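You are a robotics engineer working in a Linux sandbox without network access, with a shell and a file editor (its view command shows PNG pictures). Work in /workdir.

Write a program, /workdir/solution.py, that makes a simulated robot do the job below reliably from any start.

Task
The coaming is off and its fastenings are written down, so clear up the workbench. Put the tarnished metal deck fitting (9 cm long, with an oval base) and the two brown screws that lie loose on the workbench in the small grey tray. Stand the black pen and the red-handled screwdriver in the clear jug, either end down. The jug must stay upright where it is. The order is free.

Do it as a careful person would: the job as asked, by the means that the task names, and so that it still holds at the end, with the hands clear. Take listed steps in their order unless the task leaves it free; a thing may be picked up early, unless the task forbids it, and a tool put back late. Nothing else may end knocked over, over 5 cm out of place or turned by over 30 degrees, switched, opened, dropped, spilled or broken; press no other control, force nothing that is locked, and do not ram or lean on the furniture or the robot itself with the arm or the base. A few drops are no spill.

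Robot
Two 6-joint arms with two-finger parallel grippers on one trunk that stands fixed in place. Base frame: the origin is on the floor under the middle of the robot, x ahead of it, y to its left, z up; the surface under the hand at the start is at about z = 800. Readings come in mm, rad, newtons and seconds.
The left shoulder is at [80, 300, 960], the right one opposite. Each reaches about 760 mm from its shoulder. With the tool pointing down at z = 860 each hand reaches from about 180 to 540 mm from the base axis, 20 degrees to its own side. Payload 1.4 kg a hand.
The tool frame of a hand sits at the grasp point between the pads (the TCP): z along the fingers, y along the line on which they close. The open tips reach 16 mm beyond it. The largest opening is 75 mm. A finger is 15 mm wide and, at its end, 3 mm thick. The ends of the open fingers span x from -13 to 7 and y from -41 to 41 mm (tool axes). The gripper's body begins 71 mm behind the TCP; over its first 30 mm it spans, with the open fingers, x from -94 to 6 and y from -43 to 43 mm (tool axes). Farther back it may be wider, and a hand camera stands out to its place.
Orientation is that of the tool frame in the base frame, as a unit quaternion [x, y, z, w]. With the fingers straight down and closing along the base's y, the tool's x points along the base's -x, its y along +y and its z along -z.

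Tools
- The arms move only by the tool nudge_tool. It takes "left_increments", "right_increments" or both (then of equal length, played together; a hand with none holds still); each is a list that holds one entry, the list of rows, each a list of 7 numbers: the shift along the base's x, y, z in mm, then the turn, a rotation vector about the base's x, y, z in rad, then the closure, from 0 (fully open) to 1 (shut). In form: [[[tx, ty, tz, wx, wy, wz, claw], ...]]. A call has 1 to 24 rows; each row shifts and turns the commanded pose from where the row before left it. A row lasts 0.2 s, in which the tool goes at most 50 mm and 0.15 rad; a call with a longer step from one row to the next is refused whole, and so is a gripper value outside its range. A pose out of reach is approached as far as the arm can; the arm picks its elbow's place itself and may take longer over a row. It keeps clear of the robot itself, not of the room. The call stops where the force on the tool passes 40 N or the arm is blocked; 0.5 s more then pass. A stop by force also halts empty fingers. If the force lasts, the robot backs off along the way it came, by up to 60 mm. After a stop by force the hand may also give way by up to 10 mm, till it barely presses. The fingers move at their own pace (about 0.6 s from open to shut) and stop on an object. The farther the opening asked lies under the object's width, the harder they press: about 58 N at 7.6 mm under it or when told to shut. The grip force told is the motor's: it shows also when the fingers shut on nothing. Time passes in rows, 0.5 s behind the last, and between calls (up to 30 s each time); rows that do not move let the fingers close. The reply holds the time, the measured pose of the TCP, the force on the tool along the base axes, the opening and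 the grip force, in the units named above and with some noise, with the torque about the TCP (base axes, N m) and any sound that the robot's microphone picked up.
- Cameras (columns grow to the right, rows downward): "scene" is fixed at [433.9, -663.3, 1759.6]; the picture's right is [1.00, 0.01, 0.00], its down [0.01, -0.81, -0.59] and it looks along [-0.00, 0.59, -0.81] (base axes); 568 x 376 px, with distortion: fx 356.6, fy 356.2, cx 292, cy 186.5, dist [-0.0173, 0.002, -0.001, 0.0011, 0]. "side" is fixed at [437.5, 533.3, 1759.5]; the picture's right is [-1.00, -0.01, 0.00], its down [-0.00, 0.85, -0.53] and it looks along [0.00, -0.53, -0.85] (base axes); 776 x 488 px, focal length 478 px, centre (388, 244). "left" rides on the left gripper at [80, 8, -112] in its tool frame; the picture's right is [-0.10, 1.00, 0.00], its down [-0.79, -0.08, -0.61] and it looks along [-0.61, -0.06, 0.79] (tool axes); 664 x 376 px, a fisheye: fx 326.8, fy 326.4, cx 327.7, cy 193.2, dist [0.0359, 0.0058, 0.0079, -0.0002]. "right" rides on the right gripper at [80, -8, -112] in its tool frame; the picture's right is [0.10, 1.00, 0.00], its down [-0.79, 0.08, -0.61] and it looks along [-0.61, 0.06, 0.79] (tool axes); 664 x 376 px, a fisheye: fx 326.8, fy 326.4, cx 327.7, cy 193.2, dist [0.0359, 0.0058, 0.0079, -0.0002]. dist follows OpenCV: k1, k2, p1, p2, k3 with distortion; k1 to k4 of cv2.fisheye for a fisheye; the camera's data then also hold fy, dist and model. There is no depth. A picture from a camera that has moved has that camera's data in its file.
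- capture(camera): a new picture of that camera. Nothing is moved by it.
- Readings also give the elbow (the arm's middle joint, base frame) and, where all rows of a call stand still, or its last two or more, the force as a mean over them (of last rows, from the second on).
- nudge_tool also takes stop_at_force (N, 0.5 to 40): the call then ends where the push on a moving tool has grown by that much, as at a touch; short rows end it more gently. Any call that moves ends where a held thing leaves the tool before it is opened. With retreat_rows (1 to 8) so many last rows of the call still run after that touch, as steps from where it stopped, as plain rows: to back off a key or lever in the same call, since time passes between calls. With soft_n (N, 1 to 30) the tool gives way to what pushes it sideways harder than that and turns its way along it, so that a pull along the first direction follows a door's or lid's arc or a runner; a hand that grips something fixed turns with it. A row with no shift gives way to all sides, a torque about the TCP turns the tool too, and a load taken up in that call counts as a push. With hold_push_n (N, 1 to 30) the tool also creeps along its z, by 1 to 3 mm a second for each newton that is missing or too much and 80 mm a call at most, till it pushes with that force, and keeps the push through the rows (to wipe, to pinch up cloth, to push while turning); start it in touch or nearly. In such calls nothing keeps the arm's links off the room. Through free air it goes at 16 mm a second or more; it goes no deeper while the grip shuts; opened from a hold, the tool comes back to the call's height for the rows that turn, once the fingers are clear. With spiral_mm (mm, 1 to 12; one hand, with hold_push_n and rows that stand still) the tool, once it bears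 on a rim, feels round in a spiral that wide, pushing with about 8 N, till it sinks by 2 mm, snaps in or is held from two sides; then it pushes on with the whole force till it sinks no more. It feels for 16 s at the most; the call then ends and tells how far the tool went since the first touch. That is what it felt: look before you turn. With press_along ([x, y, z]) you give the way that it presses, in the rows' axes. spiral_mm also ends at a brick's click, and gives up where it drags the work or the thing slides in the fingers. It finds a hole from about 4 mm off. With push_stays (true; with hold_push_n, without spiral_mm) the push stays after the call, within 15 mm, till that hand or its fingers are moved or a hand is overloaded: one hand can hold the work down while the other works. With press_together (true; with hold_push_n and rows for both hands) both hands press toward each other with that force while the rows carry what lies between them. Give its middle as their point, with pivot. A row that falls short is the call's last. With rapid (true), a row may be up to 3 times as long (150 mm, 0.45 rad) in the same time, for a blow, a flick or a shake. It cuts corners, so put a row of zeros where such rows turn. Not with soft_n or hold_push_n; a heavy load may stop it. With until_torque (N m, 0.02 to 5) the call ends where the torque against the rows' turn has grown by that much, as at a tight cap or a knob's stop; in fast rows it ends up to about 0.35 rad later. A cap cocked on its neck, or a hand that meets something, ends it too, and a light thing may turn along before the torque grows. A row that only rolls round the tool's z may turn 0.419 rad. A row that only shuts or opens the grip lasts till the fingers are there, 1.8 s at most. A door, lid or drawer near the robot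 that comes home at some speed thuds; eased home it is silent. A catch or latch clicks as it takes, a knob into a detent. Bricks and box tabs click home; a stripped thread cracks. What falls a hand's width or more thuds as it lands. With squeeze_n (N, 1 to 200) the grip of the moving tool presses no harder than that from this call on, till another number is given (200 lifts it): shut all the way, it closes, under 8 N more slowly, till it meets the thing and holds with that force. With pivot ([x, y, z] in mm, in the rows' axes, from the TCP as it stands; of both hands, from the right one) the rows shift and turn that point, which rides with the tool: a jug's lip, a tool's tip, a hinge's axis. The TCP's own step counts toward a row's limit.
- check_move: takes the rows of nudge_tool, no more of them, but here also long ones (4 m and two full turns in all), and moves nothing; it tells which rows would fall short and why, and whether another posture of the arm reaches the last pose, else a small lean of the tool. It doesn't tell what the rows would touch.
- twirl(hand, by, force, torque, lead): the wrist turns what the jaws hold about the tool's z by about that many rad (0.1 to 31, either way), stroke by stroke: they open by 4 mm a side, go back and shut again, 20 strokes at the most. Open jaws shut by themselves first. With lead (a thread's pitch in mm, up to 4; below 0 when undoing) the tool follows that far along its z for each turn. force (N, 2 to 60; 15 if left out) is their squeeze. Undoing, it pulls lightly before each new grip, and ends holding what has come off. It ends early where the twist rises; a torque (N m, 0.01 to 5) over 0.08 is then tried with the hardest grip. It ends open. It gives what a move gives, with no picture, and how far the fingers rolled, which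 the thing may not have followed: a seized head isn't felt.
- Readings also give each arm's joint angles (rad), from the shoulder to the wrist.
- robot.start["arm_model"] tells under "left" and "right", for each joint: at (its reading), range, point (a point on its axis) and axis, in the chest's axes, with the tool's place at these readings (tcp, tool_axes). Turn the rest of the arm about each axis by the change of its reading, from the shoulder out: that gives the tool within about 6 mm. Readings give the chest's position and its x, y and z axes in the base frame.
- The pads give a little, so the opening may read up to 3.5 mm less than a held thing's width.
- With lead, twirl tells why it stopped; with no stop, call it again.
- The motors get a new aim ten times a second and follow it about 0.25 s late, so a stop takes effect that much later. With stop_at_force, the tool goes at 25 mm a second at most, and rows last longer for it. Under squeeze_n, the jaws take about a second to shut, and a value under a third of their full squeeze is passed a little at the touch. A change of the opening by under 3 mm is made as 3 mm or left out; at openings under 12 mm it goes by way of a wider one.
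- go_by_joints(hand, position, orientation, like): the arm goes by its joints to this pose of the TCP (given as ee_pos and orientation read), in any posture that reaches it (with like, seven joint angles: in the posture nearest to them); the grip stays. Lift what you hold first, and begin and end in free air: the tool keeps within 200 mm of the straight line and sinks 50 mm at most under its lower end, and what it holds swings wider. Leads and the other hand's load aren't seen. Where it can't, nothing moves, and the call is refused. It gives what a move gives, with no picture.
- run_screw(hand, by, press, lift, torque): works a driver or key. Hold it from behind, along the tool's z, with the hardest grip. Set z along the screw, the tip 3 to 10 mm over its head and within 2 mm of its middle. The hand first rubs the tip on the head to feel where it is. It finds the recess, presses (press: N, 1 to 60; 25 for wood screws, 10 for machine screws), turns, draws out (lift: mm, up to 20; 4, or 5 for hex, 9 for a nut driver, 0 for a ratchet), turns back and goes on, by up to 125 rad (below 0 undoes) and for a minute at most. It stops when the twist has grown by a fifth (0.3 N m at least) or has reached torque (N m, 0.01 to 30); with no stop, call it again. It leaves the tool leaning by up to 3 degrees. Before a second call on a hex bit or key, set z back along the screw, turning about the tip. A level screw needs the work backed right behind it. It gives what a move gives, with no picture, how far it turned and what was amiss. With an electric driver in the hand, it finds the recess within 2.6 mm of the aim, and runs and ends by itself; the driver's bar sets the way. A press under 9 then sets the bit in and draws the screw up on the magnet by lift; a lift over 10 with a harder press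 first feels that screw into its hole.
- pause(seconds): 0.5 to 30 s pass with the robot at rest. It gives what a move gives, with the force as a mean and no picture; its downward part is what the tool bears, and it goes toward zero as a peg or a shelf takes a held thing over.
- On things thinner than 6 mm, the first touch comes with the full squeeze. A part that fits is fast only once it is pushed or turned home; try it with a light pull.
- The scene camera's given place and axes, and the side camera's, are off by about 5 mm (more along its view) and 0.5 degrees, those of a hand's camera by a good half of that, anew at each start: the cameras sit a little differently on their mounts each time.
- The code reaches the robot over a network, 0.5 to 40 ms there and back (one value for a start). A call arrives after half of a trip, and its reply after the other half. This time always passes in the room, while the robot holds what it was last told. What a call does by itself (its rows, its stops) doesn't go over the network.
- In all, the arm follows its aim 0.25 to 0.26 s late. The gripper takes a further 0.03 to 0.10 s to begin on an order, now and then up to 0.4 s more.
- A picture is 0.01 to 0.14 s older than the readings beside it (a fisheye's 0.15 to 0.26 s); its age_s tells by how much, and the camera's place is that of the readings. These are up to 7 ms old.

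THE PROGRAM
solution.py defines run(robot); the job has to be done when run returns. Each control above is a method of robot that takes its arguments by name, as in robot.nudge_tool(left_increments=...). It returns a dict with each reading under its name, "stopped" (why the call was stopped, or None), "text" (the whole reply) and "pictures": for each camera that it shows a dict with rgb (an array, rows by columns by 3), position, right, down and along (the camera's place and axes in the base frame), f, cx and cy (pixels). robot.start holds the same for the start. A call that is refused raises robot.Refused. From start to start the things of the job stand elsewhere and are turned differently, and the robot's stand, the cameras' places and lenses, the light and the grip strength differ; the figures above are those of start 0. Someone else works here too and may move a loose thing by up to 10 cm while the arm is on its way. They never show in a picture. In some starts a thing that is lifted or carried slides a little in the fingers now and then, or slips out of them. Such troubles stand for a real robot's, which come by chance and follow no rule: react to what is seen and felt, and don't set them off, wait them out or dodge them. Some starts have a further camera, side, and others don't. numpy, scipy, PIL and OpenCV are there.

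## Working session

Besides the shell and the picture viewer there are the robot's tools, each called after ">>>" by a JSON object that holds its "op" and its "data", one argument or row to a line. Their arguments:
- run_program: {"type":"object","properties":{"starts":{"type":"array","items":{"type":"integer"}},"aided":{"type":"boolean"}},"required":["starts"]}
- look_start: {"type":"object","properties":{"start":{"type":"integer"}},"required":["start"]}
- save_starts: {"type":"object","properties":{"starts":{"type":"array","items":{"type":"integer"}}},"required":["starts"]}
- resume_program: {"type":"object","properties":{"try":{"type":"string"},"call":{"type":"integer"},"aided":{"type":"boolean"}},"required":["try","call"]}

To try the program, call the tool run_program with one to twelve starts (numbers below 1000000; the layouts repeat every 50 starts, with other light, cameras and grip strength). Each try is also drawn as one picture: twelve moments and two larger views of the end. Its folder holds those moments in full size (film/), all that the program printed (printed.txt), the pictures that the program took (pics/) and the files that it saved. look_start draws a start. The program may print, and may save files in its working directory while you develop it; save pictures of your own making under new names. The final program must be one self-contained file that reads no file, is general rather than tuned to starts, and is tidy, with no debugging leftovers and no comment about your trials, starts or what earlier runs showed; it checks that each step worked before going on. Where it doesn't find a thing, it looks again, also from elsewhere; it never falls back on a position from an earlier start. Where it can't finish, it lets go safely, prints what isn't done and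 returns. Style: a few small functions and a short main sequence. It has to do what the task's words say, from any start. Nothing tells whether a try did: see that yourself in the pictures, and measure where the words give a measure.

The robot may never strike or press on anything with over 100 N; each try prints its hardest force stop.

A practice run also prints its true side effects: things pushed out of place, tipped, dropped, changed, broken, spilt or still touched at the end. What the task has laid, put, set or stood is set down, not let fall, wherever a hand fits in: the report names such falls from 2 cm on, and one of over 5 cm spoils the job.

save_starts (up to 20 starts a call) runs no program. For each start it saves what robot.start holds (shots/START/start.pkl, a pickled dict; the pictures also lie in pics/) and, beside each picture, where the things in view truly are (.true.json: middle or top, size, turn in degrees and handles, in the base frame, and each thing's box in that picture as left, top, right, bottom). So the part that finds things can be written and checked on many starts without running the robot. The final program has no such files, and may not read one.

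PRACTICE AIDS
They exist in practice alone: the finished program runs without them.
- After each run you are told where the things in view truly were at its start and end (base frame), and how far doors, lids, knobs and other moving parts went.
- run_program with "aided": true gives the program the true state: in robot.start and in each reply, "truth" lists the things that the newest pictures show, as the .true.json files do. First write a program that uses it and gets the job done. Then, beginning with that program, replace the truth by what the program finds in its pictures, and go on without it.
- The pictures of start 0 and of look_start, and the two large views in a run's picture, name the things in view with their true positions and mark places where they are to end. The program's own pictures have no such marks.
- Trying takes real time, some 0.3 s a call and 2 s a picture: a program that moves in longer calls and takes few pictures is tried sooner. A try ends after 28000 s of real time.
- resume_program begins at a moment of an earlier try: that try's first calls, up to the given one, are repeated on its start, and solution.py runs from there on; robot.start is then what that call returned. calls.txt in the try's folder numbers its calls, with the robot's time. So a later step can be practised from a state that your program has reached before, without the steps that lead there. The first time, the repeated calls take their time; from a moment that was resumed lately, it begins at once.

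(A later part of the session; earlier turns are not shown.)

>>> {"op": "run_program", "data": {
  "starts": [301,303,307,309,312,313,314,316,318,319,322,323],
  "aided": true
}}

```text
start 301: the program ran to its end; ended at 461 s after 274 calls; force stops 0; side effects: none; picture: runs/035_start301/film.png
truly, at the start (base frame, mm): red screwdriver middle [337.0, -255.0, 813.0], turned -131.0 degrees; measuring jug middle [495.0, -100.0, 872.0], turned 0.0 degrees; black pen middle [487.0, -263.0, 806.0], turned -102.0 degrees; old bronze screw middle [414.0, 60.0, 805.0], turned -54.0 degrees; screw tray middle [517.0, 156.0, 816.0], turned 180.0 degrees; old bronze screw middle [330.0, 92.0, 805.0], turned -47.0 degrees; fairlead middle [529.0, -3.0, 820.0], turned 176.0 degrees; wooden wedge middle [520.0, 290.0, 809.0], turned -180.0 degrees; wooden wedge middle [520.0, 336.0, 809.0], turned -180.0 degrees; spare pack release button middle [423.0, -440.0, 825.0], slid to -0.0 (shut 0.0, open 4.0); wooden wedge middle [520.0, 382.0, 809.0], turned -180.0 degrees; battery pack middle [480.0, -440.0, 822.0], turned 180.0 degrees; aft toe rail middle [638.0, 243.0, 819.0], turned 90.0 degrees; forward toe rail middle [638.0, -402.0, 819.0], turned 90.0 degrees; battery charger middle [510.0, -585.0, 824.0], turned 90.0 degrees; sanding block middle [705.0, 260.0, 815.0], turned 92.0 degrees
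truly, at the end (base frame, mm): red screwdriver middle [489.0, -79.0, 869.0], turned -104.0 degrees; measuring jug middle [495.0, -104.0, 872.0], turned 0.0 degrees; black pen middle [511.0, -116.0, 868.0], turned -24.0 degrees; old bronze screw middle [549.0, 180.0, 807.0], turned 9.0 degrees; screw tray middle [519.0, 153.0, 816.0], turned -180.0 degrees; old bronze screw middle [552.0, 151.0, 808.0], turned 2.0 degrees; fairlead middle [525.0, 158.0, 826.0], turned -159.0 degrees; spare pack release button middle [423.0, -440.0, 825.0], slid to -0.0 (shut 0.0, open 4.0); battery pack middle [480.0, -440.0, 822.0], turned 180.0 degrees; wooden wedge middle [520.0, 382.0, 809.0], turned -180.0 degrees; wooden wedge middle [520.0, 336.0, 809.0], turned -180.0 degrees; battery charger middle [510.0, -585.0, 824.0], turned 90.0 degrees; wooden wedge middle [520.0, 290.0, 809.0], turned -180.0 degrees; battery charger plug middle [495.0, -748.0, 875.0], turned -180.0 degrees; forward toe rail middle [638.0, -402.0, 819.0], turned 90.0 degrees; battery charger cord middle [508.0, -707.0, 811.0]
truly, parts that move: spare pack release button slides from 0 (shut) to 4 (open) mm: -0 at the start, -0 to -0 on the way, -0 at the end
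the pen isn't in the fingers

start 303: the program ran to its end; ended at 393 s after 231 calls; force stops 0; side effects: none; picture: runs/035_start303/film.png
truly, at the start (base frame, mm): red screwdriver middle [387.0, -297.0, 813.0], turned 95.0 degrees; measuring jug middle [595.0, -100.0, 872.0], turned 0.0 degrees; black pen middle [628.0, -356.0, 806.0], turned -160.0 degrees; old bronze screw middle [448.0, -6.0, 805.0], turned 154.0 degrees; screw tray middle [463.0, 240.0, 816.0], turned 9.0 degrees; old bronze screw middle [348.0, 226.0, 805.0], turned 82.0 degrees; fairlead middle [654.0, 137.0, 820.0], turned 153.0 degrees; spare pack release button middle [523.0, -440.0, 825.0], slid to -0.0 (shut 0.0, open 4.0); wooden wedge middle [620.0, 290.0, 809.0], turned -180.0 degrees; wooden wedge middle [620.0, 336.0, 809.0], turned -180.0 degrees; battery pack middle [580.0, -440.0, 822.0], turned 180.0 degrees; wooden wedge middle [620.0, 382.0, 809.0], turned -180.0 degrees; aft toe rail middle [738.0, 243.0, 819.0], turned 90.0 degrees; battery charger middle [610.0, -585.0, 824.0], turned 90.0 degrees; forward toe rail middle [738.0, -402.0, 819.0], turned 90.0 degrees; sanding block middle [805.0, 260.0, 815.0], turned 92.0 degrees
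truly, at the end (base frame, mm): red screwdriver middle [593.0, -74.0, 869.0], turned -115.0 degrees; measuring jug middle [595.0, -100.0, 872.0], turned 0.0 degrees; black pen middle [608.0, -111.0, 867.0], turned -19.0 degrees; old bronze screw middle [493.0, 257.0, 808.0], turned -170.0 degrees; screw tray middle [462.0, 234.0, 816.0], turned 9.0 degrees; old bronze screw middle [516.0, 250.0, 808.0], turned 95.0 degrees; fairlead middle [457.0, 233.0, 824.0], turned 151.0 degrees; spare pack release button middle [523.0, -440.0, 825.0], slid to -0.0 (shut 0.0, open 4.0); battery pack middle [580.0, -440.0, 822.0], turned 180.0 degrees; wooden wedge middle [620.0, 382.0, 809.0], turned -180.0 degrees; wooden wedge middle [620.0, 336.0, 809.0], turned -180.0 degrees; battery charger middle [610.0, -585.0, 824.0], turned 90.0 degrees; wooden wedge middle [620.0, 290.0, 809.0], turned -180.0 degrees; battery charger plug middle [595.0, -748.0, 875.0], turned -180.0 degrees
truly, parts that move: spare pack release button slides from 0 (shut) to 4 (open) mm: -0 at the start, -0 to -0 on the way, -0 at the end

start 307: the program ran to its end; ended at 387 s after 230 calls; force stops 0; side effects: none; picture: runs/035_start307/film.png
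truly, at the start (base frame, mm): red screwdriver middle [418.0, -237.0, 813.0], turned -71.0 degrees; measuring jug middle [495.0, -50.0, 872.0], turned 0.0 degrees; black pen middle [542.0, -266.0, 806.0], turned -49.0 degrees; old bronze screw middle [270.0, 44.0, 805.0], turned 115.0 degrees; screw tray middle [394.0, 206.0, 816.0], turned -109.0 degrees; old bronze screw middle [233.0, 159.0, 805.0], turned 15.0 degrees; fairlead middle [518.0, 143.0, 820.0], turned 95.0 degrees; spare pack release button middle [423.0, -390.0, 825.0], slid to -0.0 (shut 0.0, open 4.0); battery pack middle [480.0, -390.0, 822.0], turned 180.0 degrees; wooden wedge middle [520.0, 340.0, 809.0], turned -180.0 degrees; wooden wedge middle [520.0, 386.0, 809.0], turned -180.0 degrees; wooden wedge middle [520.0, 432.0, 809.0], turned -180.0 degrees; aft toe rail middle [638.0, 293.0, 819.0], turned 90.0 degrees; forward toe rail middle [638.0, -352.0, 819.0], turned 90.0 degrees; battery charger middle [510.0, -535.0, 824.0], turned 90.0 degrees; sanding block middle [705.0, 310.0, 815.0], turned 92.0 degrees
truly, at the end (base frame, mm): red screwdriver middle [481.0, -26.0, 868.0], turned -105.0 degrees; measuring jug middle [495.0, -50.0, 872.0], turned 0.0 degrees; black pen middle [508.0, -60.0, 867.0], turned -20.0 degrees; old bronze screw middle [400.0, 241.0, 808.0], turned 74.0 degrees; screw tray middle [397.0, 207.0, 816.0], turned -109.0 degrees; old bronze screw middle [386.0, 250.0, 807.0], turned -123.0 degrees; fairlead middle [395.0, 201.0, 826.0], turned -110.0 degrees; spare pack release button middle [423.0, -390.0, 825.0], slid to -0.0 (shut 0.0, open 4.0); battery pack middle [480.0, -390.0, 822.0], turned 180.0 degrees; wooden wedge middle [520.0, 432.0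, 809.0], turned -180.0 degrees; wooden wedge middle [520.0, 386.0, 809.0], turned -180.0 degrees; battery charger middle [510.0, -535.0, 824.0], turned 90.0 degrees; wooden wedge middle [520.0, 340.0, 809.0], turned -180.0 degrees; battery charger plug middle [495.0, -698.0, 875.0], turned -180.0 degrees; battery charger cord middle [508.0, -657.0, 811.0]; forward toe rail middle [638.0, -352.0, 819.0], turned 90.0 degrees
truly, parts that move: spare pack release button slides from 0 (shut) to 4 (open) mm: -0 at the start, -0 to -0 on the way, -0 at the end

start 309: the program ran to its end; ended at 456 s after 260 calls; force stops 0; side effects: none; picture: runs/035_start309/film.png
truly, at the start (base frame, mm): red screwdriver middle [496.0, -219.0, 813.0], turned -85.0 degrees; measuring jug middle [578.0, -17.0, 872.0], turned -98.0 degrees; black pen middle [604.0, -174.0, 806.0], turned 180.0 degrees; old bronze screw middle [385.0, 122.0, 805.0], turned 175.0 degrees; screw tray middle [480.0, 222.0, 816.0], turned -35.0 degrees; old bronze screw middle [386.0, 47.0, 805.0], turned 30.0 degrees; fairlead middle [660.0, 189.0, 820.0], turned -137.0 degrees; spare pack release button middle [523.0, -390.0, 825.0], slid to -0.0 (shut 0.0, open 4.0); battery pack middle [580.0, -390.0, 822.0], turned 180.0 degrees; wooden wedge middle [620.0, 340.0, 809.0], turned -180.0 degrees; wooden wedge middle [620.0, 386.0, 809.0], turned -180.0 degrees; wooden wedge middle [620.0, 432.0, 809.0], turned -180.0 degrees; battery charger middle [610.0, -535.0, 824.0], turned 90.0 degrees; aft toe rail middle [738.0, 293.0, 819.0], turned 90.0 degrees; forward toe rail middle [738.0, -352.0, 819.0], turned 90.0 degrees; sanding block middle [805.0, 310.0, 815.0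], turned 92.0 degrees
truly, at the end (base frame, mm): red screwdriver middle [587.0, 31.0, 868.0], turned -90.0 degrees; measuring jug middle [578.0, -17.0, 872.0], turned -98.0 degrees; black pen middle [578.0, -1.0, 850.0], turned -165.0 degrees; old bronze screw middle [441.0, 220.0, 808.0], turned 147.0 degrees; screw tray middle [480.0, 221.0, 816.0], turned -35.0 degrees; old bronze screw middle [458.0, 251.0, 807.0], turned -35.0 degrees; fairlead middle [488.0, 217.0, 827.0], turned 169.0 degrees; spare pack release button middle [523.0, -390.0, 825.0], slid to -0.0 (shut 0.0, open 4.0); battery pack middle [580.0, -390.0, 822.0], turned 180.0 degrees; wooden wedge middle [620.0, 432.0, 809.0], turned -180.0 degrees; wooden wedge middle [620.0, 386.0, 809.0], turned -180.0 degrees; battery charger middle [610.0, -535.0, 824.0], turned 90.0 degrees; wooden wedge middle [620.0, 340.0, 809.0], turned -180.0 degrees; battery charger plug middle [595.0, -698.0, 875.0], turned -180.0 degrees; battery charger cord middle [608.0, -657.0, 811.0]
truly, parts that move: spare pack release button slides from 0 (shut) to 4 (open) mm: -0 at the start, -0 to -0 on the way, -0 at the end

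start 312: the program ran to its end; ended at 389 s after 228 calls; force stops 0; side effects: none; picture: runs/035_start312/film.png
truly, at the start (base frame, mm): red screwdriver middle [374.0, -186.0, 813.0], turned 165.0 degrees; measuring jug middle [574.0, -101.0, 872.0], turned 93.0 degrees; black pen middle [576.0, -273.0, 806.0], turned -45.0 degrees; old bronze screw middle [421.0, -74.0, 805.0], turned 4.0 degrees; screw tray middle [436.0, 142.0, 816.0], turned -166.0 degrees; old bronze screw middle [389.0, 242.0, 805.0], turned 176.0 degrees; fairlead middle [578.0, 128.0, 820.0], turned -100.0 degrees; spare pack release button middle [473.0, -440.0, 825.0], slid to -0.0 (shut 0.0, open 4.0); wooden wedge middle [570.0, 290.0, 809.0], turned -180.0 degrees; wooden wedge middle [570.0, 336.0, 809.0], turned -180.0 degrees; wooden wedge middle [570.0, 382.0, 809.0], turned -180.0 degrees; battery pack middle [530.0, -440.0, 822.0], turned 180.0 degrees; aft toe rail middle [688.0, 243.0, 819.0], turned 90.0 degrees; forward toe rail middle [688.0, -402.0, 819.0], turned 90.0 degrees; battery charger middle [560.0, -585.0, 824.0], turned 90.0 degrees; sanding block middle [755.0, 260.0, 815.0], turned 92.0 degrees
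truly, at the end (base frame, mm): red screwdriver middle [584.0, -95.0, 868.0], turned -121.0 degrees; measuring jug middle [574.0, -101.0, 872.0], turned 93.0 degrees; black pen middle [604.0, -125.0, 867.0], turned -14.0 degrees; old bronze screw middle [481.0, 174.0, 807.0], turned -58.0 degrees; screw tray middle [437.0, 139.0, 816.0], turned -166.0 degrees; old bronze screw middle [464.0, 160.0, 808.0], turned 109.0 degrees; fairlead middle [425.0, 136.0, 826.0], turned 9.0 degrees; spare pack release button middle [473.0, -440.0, 825.0], slid to -0.0 (shut 0.0, open 4.0); battery pack middle [530.0, -440.0, 822.0], turned 180.0 degrees; wooden wedge middle [570.0, 382.0, 809.0], turned -180.0 degrees; wooden wedge middle [570.0, 336.0, 809.0], turned -180.0 degrees; wooden wedge middle [570.0, 290.0, 809.0], turned -180.0 degrees; battery charger middle [560.0, -585.0, 824.0], turned 90.0 degrees; battery charger plug middle [545.0, -748.0, 875.0], turned -180.0 degrees; battery charger cord middle [558.0, -707.0, 811.0]; forward toe rail middle [688.0, -402.0, 819.0], turned 90.0 degrees
truly, parts that move: spare pack release button slides from 0 (shut) to 4 (open) mm: -0 at the start, -0 to -0 on the way, -0 at the end

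start 313: the program ran to its end; ended at 403 s after 236 calls; force stops 0; side effects: none; picture: runs/035_start313/film.png
truly, at the start (base frame, mm): red screwdriver middle [311.0, -286.0, 813.0], turned -124.0 degrees; measuring jug middle [495.0, -50.0, 872.0], turned 0.0 degrees; black pen middle [568.0, -203.0, 806.0], turned 102.0 degrees; old bronze screw middle [297.0, 192.0, 805.0], turned -123.0 degrees; screw tray middle [389.0, 208.0, 816.0], turned -76.0 degrees; old bronze screw middle [269.0, 48.0, 805.0], turned 129.0 degrees; fairlead middle [541.0, 111.0, 820.0], turned -123.0 degrees; spare pack release button middle [423.0, -390.0, 825.0], slid to -0.0 (shut 0.0, open 4.0); battery pack middle [480.0, -390.0, 822.0], turned 180.0 degrees; wooden wedge middle [520.0, 340.0, 809.0], turned -180.0 degrees; wooden wedge middle [520.0, 386.0, 809.0], turned -180.0 degrees; wooden wedge middle [520.0, 432.0, 809.0], turned -180.0 degrees; forward toe rail middle [638.0, -352.0, 819.0], turned 90.0 degrees; aft toe rail middle [638.0, 293.0, 819.0], turned 90.0 degrees; battery charger middle [510.0, -535.0, 824.0], turned 90.0 degrees; sanding block middle [705.0, 310.0, 815.0], turned 92.0 degrees
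truly, at the end (base frame, mm): red screwdriver middle [505.0, -57.0, 869.0], turned 161.0 degrees; measuring jug middle [495.0, -50.0, 872.0], turned 0.0 degrees; black pen middle [489.0, -21.0, 867.0], turned 66.0 degrees; old bronze screw middle [383.0, 242.0, 808.0], turned -83.0 degrees; screw tray middle [392.0, 210.0, 816.0], turned -77.0 degrees; old bronze screw middle [374.0, 238.0, 809.0], turned 107.0 degrees; fairlead middle [407.0, 216.0, 827.0], turned 109.0 degrees; spare pack release button middle [423.0, -390.0, 825.0], slid to -0.0 (shut 0.0, open 4.0); battery pack middle [480.0, -390.0, 822.0], turned 180.0 degrees; wooden wedge middle [520.0, 432.0, 809.0], turned -180.0 degrees; wooden wedge middle [520.0, 386.0, 809.0], turned -180.0 degrees; battery charger middle [510.0, -535.0, 824.0], turned 90.0 degrees; wooden wedge middle [520.0, 340.0, 809.0], turned -180.0 degrees; battery charger plug middle [495.0, -698.0, 875.0], turned -180.0 degrees; battery charger cord middle [508.0, -657.0, 811.0]; forward toe rail middle [638.0, -352.0, 819.0], turned 90.0 degrees
truly, parts that move: spare pack release button slides from 0 (shut) to 4 (open) mm: -0 at the start, -0 to -0 on the way, -0 at the end; sheet winch turns from 0 (shut) to 360 (open) degrees: 0 at the start, 0 to 0 on the way, 0 at the end

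start 314: the program ran to its end; ended at 416 s after 243 calls; force stops 0; side effects: none; picture: runs/035_start314/film.png
truly, at the start (base frame, mm): red screwdriver middle [410.0, -143.0, 813.0], turned -111.0 degrees; measuring jug middle [554.0, -97.0, 872.0], turned 9.0 degrees; black pen middle [501.0, -288.0, 806.0], turned 146.0 degrees; old bronze screw middle [376.0, -26.0, 805.0], turned 18.0 degrees; screw tray middle [437.0, 260.0, 816.0], turned -75.0 degrees; old bronze screw middle [263.0, 160.0, 805.0], turned 15.0 degrees; fairlead middle [477.0, 51.0, 820.0], turned -117.0 degrees; spare pack release button middle [473.0, -390.0, 825.0], slid to -0.0 (shut 0.0, open 4.0); battery pack middle [530.0, -390.0, 822.0], turned 180.0 degrees; wooden wedge middle [570.0, 340.0, 809.0], turned -180.0 degrees; wooden wedge middle [570.0, 386.0, 809.0], turned -180.0 degrees; wooden wedge middle [570.0, 432.0, 809.0], turned -180.0 degrees; battery charger middle [560.0, -535.0, 824.0], turned 90.0 degrees; aft toe rail middle [688.0, 293.0, 819.0], turned 90.0 degrees; forward toe rail middle [688.0, -352.0, 819.0], turned 90.0 degrees; sanding block middle [755.0, 310.0, 815.0], turned 92.0 degrees
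truly, at the end (base frame, mm): red screwdriver middle [546.0, -76.0, 868.0], turned -103.0 degrees; measuring jug middle [555.0, -97.0, 872.0], turned 9.0 degrees; black pen middle [570.0, -106.0, 868.0], turned -12.0 degrees; old bronze screw middle [403.0, 295.0, 807.0], turned -89.0 degrees; screw tray middle [440.0, 263.0, 816.0], turned -75.0 degrees; old bronze screw middle [425.0, 292.0, 807.0], turned -70.0 degrees; fairlead middle [455.0, 263.0, 827.0], turned 110.0 degrees; spare pack release button middle [473.0, -390.0, 825.0], slid to -0.0 (shut 0.0, open 4.0); battery pack middle [530.0, -390.0, 822.0], turned 180.0 degrees; wooden wedge middle [570.0, 432.0, 809.0], turned -180.0 degrees; wooden wedge middle [570.0, 386.0, 809.0], turned -180.0 degrees; wooden wedge middle [570.0, 340.0, 809.0], turned -180.0 degrees; battery charger middle [560.0, -535.0, 824.0], turned 90.0 degrees; battery charger plug middle [545.0, -698.0, 875.0], turned -180.0 degrees; battery charger cord middle [558.0, -657.0, 811.0]; forward toe rail middle [688.0, -352.0, 819.0], turned 90.0 degrees
truly, parts that move: spare pack release button slides from 0 (shut) to 4 (open) mm: -0 at the start, -0 to -0 on the way, -0 at the end
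the pen isn't in the fingers

start 316: the program ran to its end; ended at 387 s after 232 calls; force stops 0; side effects: none; picture: runs/035_start316/film.png
truly, at the start (base frame, mm): red screwdriver middle [372.0, -141.0, 813.0], turned 160.0 degrees; measuring jug middle [595.0, -100.0, 872.0], turned 0.0 degrees; black pen middle [621.0, -257.0, 806.0], turned -137.0 degrees; old bronze screw middle [415.0, 7.0, 805.0], turned -67.0 degrees; screw tray middle [445.0, 238.0, 816.0], turned -95.0 degrees; old bronze screw middle [300.0, 162.0, 805.0], turned -42.0 degrees; fairlead middle [556.0, 150.0, 820.0], turned -73.0 degrees; spare pack release button middle [523.0, -440.0, 825.0], slid to -0.0 (shut 0.0, open 4.0); wooden wedge middle [620.0, 290.0, 809.0], turned -180.0 degrees; wooden wedge middle [620.0, 336.0, 809.0], turned -180.0 degrees; wooden wedge middle [620.0, 382.0, 809.0], turned -180.0 degrees; battery pack middle [580.0, -440.0, 822.0], turned 180.0 degrees; aft toe rail middle [738.0, 243.0, 819.0], turned 90.0 degrees; battery charger middle [610.0, -585.0, 824.0], turned 90.0 degrees; forward toe rail middle [738.0, -402.0, 819.0], turned 90.0 degrees; sanding block middle [805.0, 260.0, 815.0], turned 92.0 degrees
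truly, at the end (base frame, mm): red screwdriver middle [594.0, -76.0, 869.0], turned -116.0 degrees; measuring jug middle [595.0, -100.0, 872.0], turned 0.0 degrees; black pen middle [611.0, -105.0, 868.0], turned 1.0 degrees; old bronze screw middle [425.0, 266.0, 812.0], turned 7.0 degrees; screw tray middle [444.0, 233.0, 816.0], turned -95.0 degrees; old bronze screw middle [432.0, 268.0, 809.0], turned -19.0 degrees; fairlead middle [442.0, 222.0, 824.0], turned 42.0 degrees; spare pack release button middle [523.0, -440.0, 825.0], slid to -0.0 (shut 0.0, open 4.0); battery pack middle [580.0, -440.0, 822.0], turned 180.0 degrees; wooden wedge middle [620.0, 382.0, 809.0], turned -180.0 degrees; wooden wedge middle [620.0, 336.0, 809.0], turned -180.0 degrees; battery charger middle [610.0, -585.0, 824.0], turned 90.0 degrees; wooden wedge middle [620.0, 290.0, 809.0], turned -180.0 degrees; battery charger plug middle [595.0, -748.0, 875.0], turned -180.0 degrees
truly, parts that move: spare pack release button slides from 0 (shut) to 4 (open) mm: -0 at the start, -0 to -0 on the way, -0 at the end

start 318: the program ran to its end; ended at 435 s after 256 calls; force stops 0; side effects: none; picture: runs/035_start318/film.png
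truly, at the start (base frame, mm): red screwdriver middle [572.0, -290.0, 813.0], turned -23.0 degrees; measuring jug middle [545.0, -50.0, 872.0], turned 0.0 degrees; black pen middle [474.0, -162.0, 806.0], turned 9.0 degrees; old bronze screw middle [407.0, 59.0, 805.0], turned 12.0 degrees; screw tray middle [377.0, 273.0, 816.0], turned -176.0 degrees; old bronze screw middle [501.0, 213.0, 805.0], turned 180.0 degrees; fairlead middle [587.0, 220.0, 820.0], turned -159.0 degrees; spare pack release button middle [473.0, -390.0, 825.0], slid to -0.0 (shut 0.0, open 4.0); battery pack middle [530.0, -390.0, 822.0], turned 180.0 degrees; wooden wedge middle [570.0, 340.0, 809.0], turned -180.0 degrees; wooden wedge middle [570.0, 386.0, 809.0], turned -180.0 degrees; wooden wedge middle [570.0, 432.0, 809.0], turned -180.0 degrees; battery charger middle [560.0, -535.0, 824.0], turned 90.0 degrees; aft toe rail middle [688.0, 293.0, 819.0], turned 90.0 degrees; forward toe rail middle [688.0, -352.0, 819.0], turned 90.0 degrees; sanding block middle [755.0, 310.0, 815.0], turned 92.0 degrees
truly, at the end (base frame, mm): red screwdriver middle [541.0, -20.0, 870.0], turned -115.0 degrees; measuring jug middle [545.0, -50.0, 872.0], turned 0.0 degrees; black pen middle [559.0, -55.0, 868.0], turned -16.0 degrees; old bronze screw middle [417.0, 290.0, 809.0], turned -94.0 degrees; screw tray middle [374.0, 267.0, 816.0], turned -175.0 degrees; old bronze screw middle [407.0, 284.0, 809.0], turned 95.0 degrees; fairlead middle [365.0, 269.0, 824.0], turned 161.0 degrees; spare pack release button middle [473.0, -390.0, 825.0], slid to -0.0 (shut 0.0, open 4.0); battery pack middle [530.0, -390.0, 822.0], turned 180.0 degrees; wooden wedge middle [570.0, 432.0,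 809.0], turned -180.0 degrees; wooden wedge middle [570.0, 386.0, 809.0], turned -180.0 degrees; wooden wedge middle [570.0, 340.0, 809.0], turned -180.0 degrees; battery charger middle [560.0, -535.0, 824.0], turned 90.0 degrees; battery charger plug middle [545.0, -698.0, 875.0], turned -180.0 degrees; battery charger cord middle [558.0, -657.0, 811.0]
truly, parts that move: spare pack release button slides from 0 (shut) to 4 (open) mm: -0 at the start, -0 to -0 on the way, -0 at the end

start 319: the program ran to its end; ended at 431 s after 258 calls; force stops 0; side effects: none; picture: runs/035_start319/film.png
truly, at the start (base frame, mm): red screwdriver middle [433.0, -309.0, 813.0], turned -129.0 degrees; measuring jug middle [462.0, -79.0, 872.0], turned 78.0 degrees; black pen middle [557.0, -253.0, 806.0], turned 105.0 degrees; old bronze screw middle [514.0, 101.0, 805.0], turned 156.0 degrees; screw tray middle [383.0, 268.0, 816.0], turned 13.0 degrees; old bronze screw middle [389.0, 127.0, 805.0], turned -19.0 degrees; fairlead middle [581.0, 57.0, 820.0], turned 80.0 degrees; spare pack release button middle [473.0, -440.0, 825.0], slid to -0.0 (shut 0.0, open 4.0); wooden wedge middle [570.0, 290.0, 809.0], turned -180.0 degrees; wooden wedge middle [570.0, 336.0, 809.0], turned -180.0 degrees; wooden wedge middle [570.0, 382.0, 809.0], turned -180.0 degrees; battery pack middle [530.0, -440.0, 822.0], turned 180.0 degrees; aft toe rail middle [688.0, 243.0, 819.0], turned 90.0 degrees; forward toe rail middle [688.0, -402.0, 819.0], turned 90.0 degrees; battery charger middle [560.0, -585.0, 824.0], turned 90.0 degrees; sanding block middle [755.0, 260.0, 815.0], turned 92.0 degrees
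truly, at the end (base frame, mm): red screwdriver middle [483.0, -105.0, 869.0], turned 152.0 degrees; measuring jug middle [462.0, -79.0, 872.0], turned 79.0 degrees; black pen middle [464.0, -64.0, 867.0], turned 74.0 degrees; old bronze screw middle [433.0, 289.0, 807.0], turned 101.0 degrees; screw tray middle [382.0, 266.0, 816.0], turned 13.0 degrees; old bronze screw middle [414.0, 287.0, 808.0], turned -82.0 degrees; fairlead middle [374.0, 257.0, 824.0], turned 144.0 degrees; spare pack release button middle [473.0, -440.0, 825.0], slid to -0.0 (shut 0.0, open 4.0); battery pack middle [530.0, -440.0, 822.0], turned 180.0 degrees; wooden wedge middle [570.0, 382.0, 809.0], turned -180.0 degrees; wooden wedge middle [570.0, 336.0, 809.0], turned -180.0 degrees; battery charger middle [560.0, -585.0, 824.0], turned 90.0 degrees; wooden wedge middle [570.0, 290.0, 809.0], turned -180.0 degrees; battery charger plug middle [545.0, -748.0, 875.0], turned -180.0 degrees; battery charger cord middle [558.0, -707.0, 811.0]; forward toe rail middle [688.0, -402.0, 819.0], turned 90.0 degrees
truly, parts that move: spare pack release button slides from 0 (shut) to 4 (open) mm: -0 at the start, -0 to -0 on the way, -0 at the end

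start 322: the program ran to its end; ended at 352 s after 208 calls; force stops 0; side effects: none; picture: runs/035_start322/film.png
truly, at the start (base frame, mm): red screwdriver middle [284.0, -157.0, 813.0], turned 162.0 degrees; measuring jug middle [545.0, -50.0, 872.0], turned 0.0 degrees; black pen middle [393.0, -381.0, 806.0], turned -153.0 degrees; old bronze screw middle [398.0, -25.0, 805.0], turned 146.0 degrees; screw tray middle [496.0, 244.0, 816.0], turned 7.0 degrees; old bronze screw middle [316.0, 50.0, 805.0], turned 28.0 degrees; fairlead middle [577.0, 112.0, 820.0], turned 118.0 degrees; spare pack release button middle [473.0, -390.0, 825.0], slid to -0.0 (shut 0.0, open 4.0); battery pack middle [530.0, -390.0, 822.0], turned 180.0 degrees; wooden wedge middle [570.0, 340.0, 809.0], turned -180.0 degrees; wooden wedge middle [570.0, 386.0, 809.0], turned -180.0 degrees; wooden wedge middle [570.0, 432.0, 809.0], turned -180.0 degrees; battery charger middle [560.0, -535.0, 824.0], turned 90.0 degrees; aft toe rail middle [688.0, 293.0, 819.0], turned 90.0 degrees; forward toe rail middle [688.0, -352.0, 819.0], turned 90.0 degrees; sanding block middle [755.0, 310.0, 815.0], turned 92.0 degrees
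truly, at the end (base frame, mm): red screwdriver middle [554.0, -57.0, 868.0], turned 164.0 degrees; measuring jug middle [545.0, -50.0, 872.0], turned 0.0 degrees; black pen middle [540.0, -22.0, 868.0], turned 66.0 degrees; old bronze screw middle [530.0, 261.0, 808.0], turned -176.0 degrees; screw tray middle [499.0, 239.0, 816.0], turned 6.0 degrees; old bronze screw middle [524.0, 254.0, 813.0], turned -80.0 degrees; fairlead middle [487.0, 239.0, 824.0], turned 161.0 degrees; spare pack release button middle [473.0, -390.0, 825.0], slid to -0.0 (shut 0.0, open 4.0); battery pack middle [530.0, -390.0, 822.0], turned 180.0 degrees; wooden wedge middle [570.0, 432.0, 809.0], turned -180.0 degrees; wooden wedge middle [570.0, 386.0, 809.0], turned -180.0 degrees; battery charger middle [560.0, -535.0, 824.0], turned 90.0 degrees; wooden wedge middle [570.0, 340.0, 809.0], turned -180.0 degrees; battery charger plug middle [545.0, -698.0, 875.0], turned -180.0 degrees; battery charger cord middle [558.0, -657.0, 811.0]; forward toe rail middle [688.0, -352.0, 819.0], turned 90.0 degrees
truly, parts that move: spare pack release button slides from 0 (shut) to 4 (open) mm: -0 at the start, -0 to -0 on the way, -0 at the end

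start 323: the program ran to its end; ended at 420 s after 245 calls; force stops 0; side effects: none; picture: runs/035_start323/film.png
truly, at the start (base frame, mm): red screwdriver middle [357.0, -254.0, 813.0], turned 108.0 degrees; measuring jug middle [595.0, -100.0, 872.0], turned 0.0 degrees; black pen middle [635.0, -308.0, 806.0], turned 18.0 degrees; old bronze screw middle [474.0, 26.0, 805.0], turned -21.0 degrees; screw tray middle [633.0, 200.0, 816.0], turned 7.0 degrees; old bronze screw middle [323.0, 75.0, 805.0], turned 84.0 degrees; fairlead middle [611.0, 18.0, 820.0], turned -32.0 degrees; spare pack release button middle [523.0, -440.0, 825.0], slid to -0.0 (shut 0.0, open 4.0); wooden wedge middle [620.0, 290.0, 809.0], turned -180.0 degrees; wooden wedge middle [620.0, 336.0, 809.0], turned -180.0 degrees; wooden wedge middle [620.0, 382.0, 809.0], turned -180.0 degrees; battery pack middle [580.0, -440.0, 822.0], turned 180.0 degrees; aft toe rail middle [738.0, 243.0, 819.0], turned 90.0 degrees; battery charger middle [610.0, -585.0, 824.0], turned 90.0 degrees; forward toe rail middle [738.0, -402.0, 819.0], turned 90.0 degrees; sanding block middle [805.0, 260.0, 815.0], turned 92.0 degrees
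truly, at the end (base frame, mm): red screwdriver middle [594.0, -77.0, 869.0], turned -116.0 degrees; measuring jug middle [595.0, -100.0, 872.0], turned 0.0 degrees; black pen middle [608.0, -110.0, 867.0], turned -20.0 degrees; old bronze screw middle [680.0, 212.0, 808.0], turned -29.0 degrees; screw tray middle [637.0, 196.0, 816.0], turned 6.0 degrees; fairlead middle [635.0, 190.0, 829.0], turned 4.0 degrees; spare pack release button middle [523.0, -440.0, 825.0], slid to -0.0 (shut 0.0, open 4.0); battery pack middle [580.0, -440.0, 822.0], turned 180.0 degrees; wooden wedge middle [620.0, 382.0, 809.0], turned -180.0 degrees; wooden wedge middle [620.0, 336.0, 809.0], turned -180.0 degrees; wooden wedge middle [620.0, 290.0, 809.0], turned -180.0 degrees; battery charger middle [610.0, -585.0, 824.0], turned 90.0 degrees; battery charger plug middle [595.0, -748.0, 875.0], turned -180.0 degrees
truly, parts that move: spare pack release button slides from 0 (shut) to 4 (open) mm: -0 at the start, -0 to -0 on the way, -0 at the end
the pen isn't in the fingers
```

```bash
cd /workdir; ls; cat build.sh; wc -l src/*.py; python3 ev.py 035_start301 035_start314 035_start323 2>&1 | head -120
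```

```text
__pycache__
ba.py
build.sh
cache
cache2
cam.py
data.py
dev.py
devtruth.py
dist.py
ev.py
fake.py
fitcam.py
fitdata.py
hooks.py
jg.sh
kin.py
mont.py
mos.py
o1.txt
o2.txt
ortho.py
pics
probe1.py
probe2.py
probe3.py
probe4.py
probe_base.py
replay.py
resume_hook.py
runs
s1.py
s2.py
s3.py
shots
solution.py
src
start0
stats.py
sub.py
t1.py
t10.py
t11.py
t12.py
t13.py
t14.py
t15.py
t16.py
t2.py
t20.py
t21.py
t22.py
t23.py
t24.py
t25.py
t26.py
t27.py
t28.py
t29.py
t3.py
t30.py
t31.py
t32.py
t33.py
t34.py
t35.py
t36.py
t37.py
t38.py
t39.py
t4.py
t40.py
t41.py
t42.py
t43.py
t44.py
t45.py
t46.py
t47.py
t48.py
t49.py
t5.py
t50.py
t51.py
t52.py
t53.py
t54.py
t55.py
t56.py
t57.py
t58.py
t59.py
t6.py
t60.py
t61.py
t62.py
t63.py
t64.py
t65.py
t66.py
t67.py
t7.py
t70.py
t71.py
t72.py
t73.py
t74.py
t75.py
t76.py
t77.py
t78.py
t79.py
t8.py
t80.py
t81.py
t82.py
t83.py
t84.py
t85.py
t86.py
t87.py
t88.py
t89.py
t9.py
t90.py
truth.py
v
vis.py
#!/bin/sh
cd /workdir; cat src/a_geo.py src/b_view.py src/c_find.py src/d_plan.py src/e_act.py > solution.py
[ "$1" = final ] || cat hooks.py >> solution.py
  185 src/a_geo.py
  197 src/b_view.py
  160 src/c_find.py
  201 src/d_plan.py
  345 src/e_act.py
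 1088 total
== 035_start301
 111.1    MOVED screw tray [519. 150. 816.] by 6
 162.0   route free 8 (43,8)
 180.3   LAG [ -5.   6. -31.] [2. 2. 0.]
 185.3    MOVED measuring jug [ 494. -104.  872.] by 4
 185.3 plan_put InTray (501,151,823|h11 t23 l-5) 7.6 clear 10
 195.9   touch high 3.1 miss [ 7.  -4.1] [-0.4 -2.3  0. ] Fz 2.8 w 29.6
 226.2 TROUBLE pick the pen isn't in the fingers
 238.4 find pen v21 1.00 (446,-277|76) off(12,39,-2) z806 reg 0.3deg 0.3mm
 242.2 find pen v22 1.20 (442,-295|76) off(8,21,-2) z806 reg 0.1deg 0.9mm
 245.9 find pen v23 1.34 (438,-308|79) off(4,8,1) z806 reg 0.4deg 1.6mm
 459.7 find tray v29 0.55 (520,152|0) off(1,-1,0) z816 
 459.7 end cpu 146
== 035_start314
 114.2    MOVED screw tray [440. 263. 816.] by 4
 194.9 plan_put InTray (438,266,822|h-75 t2 l8) 7.8 clear 9
 203.2   touch high 6.4 miss [ 2.  -0.6] [ 0.1 -0.3  0. ] Fz 4.5 w 29.3
 278.9 TROUBLE pick the pen isn't in the fingers
 334.8   route free 14 (58,14)
 414.7 end cpu 126
== 035_start323
  98.1 plan_put InTray (655,213,820|h-28 t28 l24) 4.6 clear 14
 109.3   touch high 1.0 miss [9.9 0.5] [ 0.2 -2.3  0.3] Fz 2.6 w 3.6
 147.8 plan_put InTray (655,204,820|h17 t35 l-5) 8.6 clear 17
 158.4   touch high 2.0 miss [10.5 -2.1] [-0.9 -2.7 -0.2] Fz 5.5 w 3.6
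 158.4    MOVED screw tray [635. 196. 816.] by 4
 164.0   LAG [ -8.   0. -33.] [1. 3. 0.]
 188.9   LAG [-10.   5. -40.] [2. 4. 0.]
 193.3 plan_put InTray (613,196,826|h6 t30 l-2) 9.5 clear 10
 202.6   touch high 7.2 miss [ 7.4 -3.2] [-0.6 -1.9 -0.2] Fz 2.5 w 27.2
 238.0   LAG [ -6.   0. -33.] [0. 3. 0.]
 238.0 TROUBLE pick the pen isn't in the fingers
 242.7 find pen v21 1.18 (604,-222|11) off(-2,-2,-180) z806 reg 0.2deg 0.2mm
 363.2 plan_put InJug (592,-78,932|h58 t59 l-1) 7.4 clear 11
 377.2   touch high -0.5 miss [5.2 0.1] [ 0.4 -1.6  0.1] Fz 3.8 w 25.6
 419.1 find tray v27 0.61 (631,197|3) off(-6,1,-3) z816 
 419.1 end cpu 131
```

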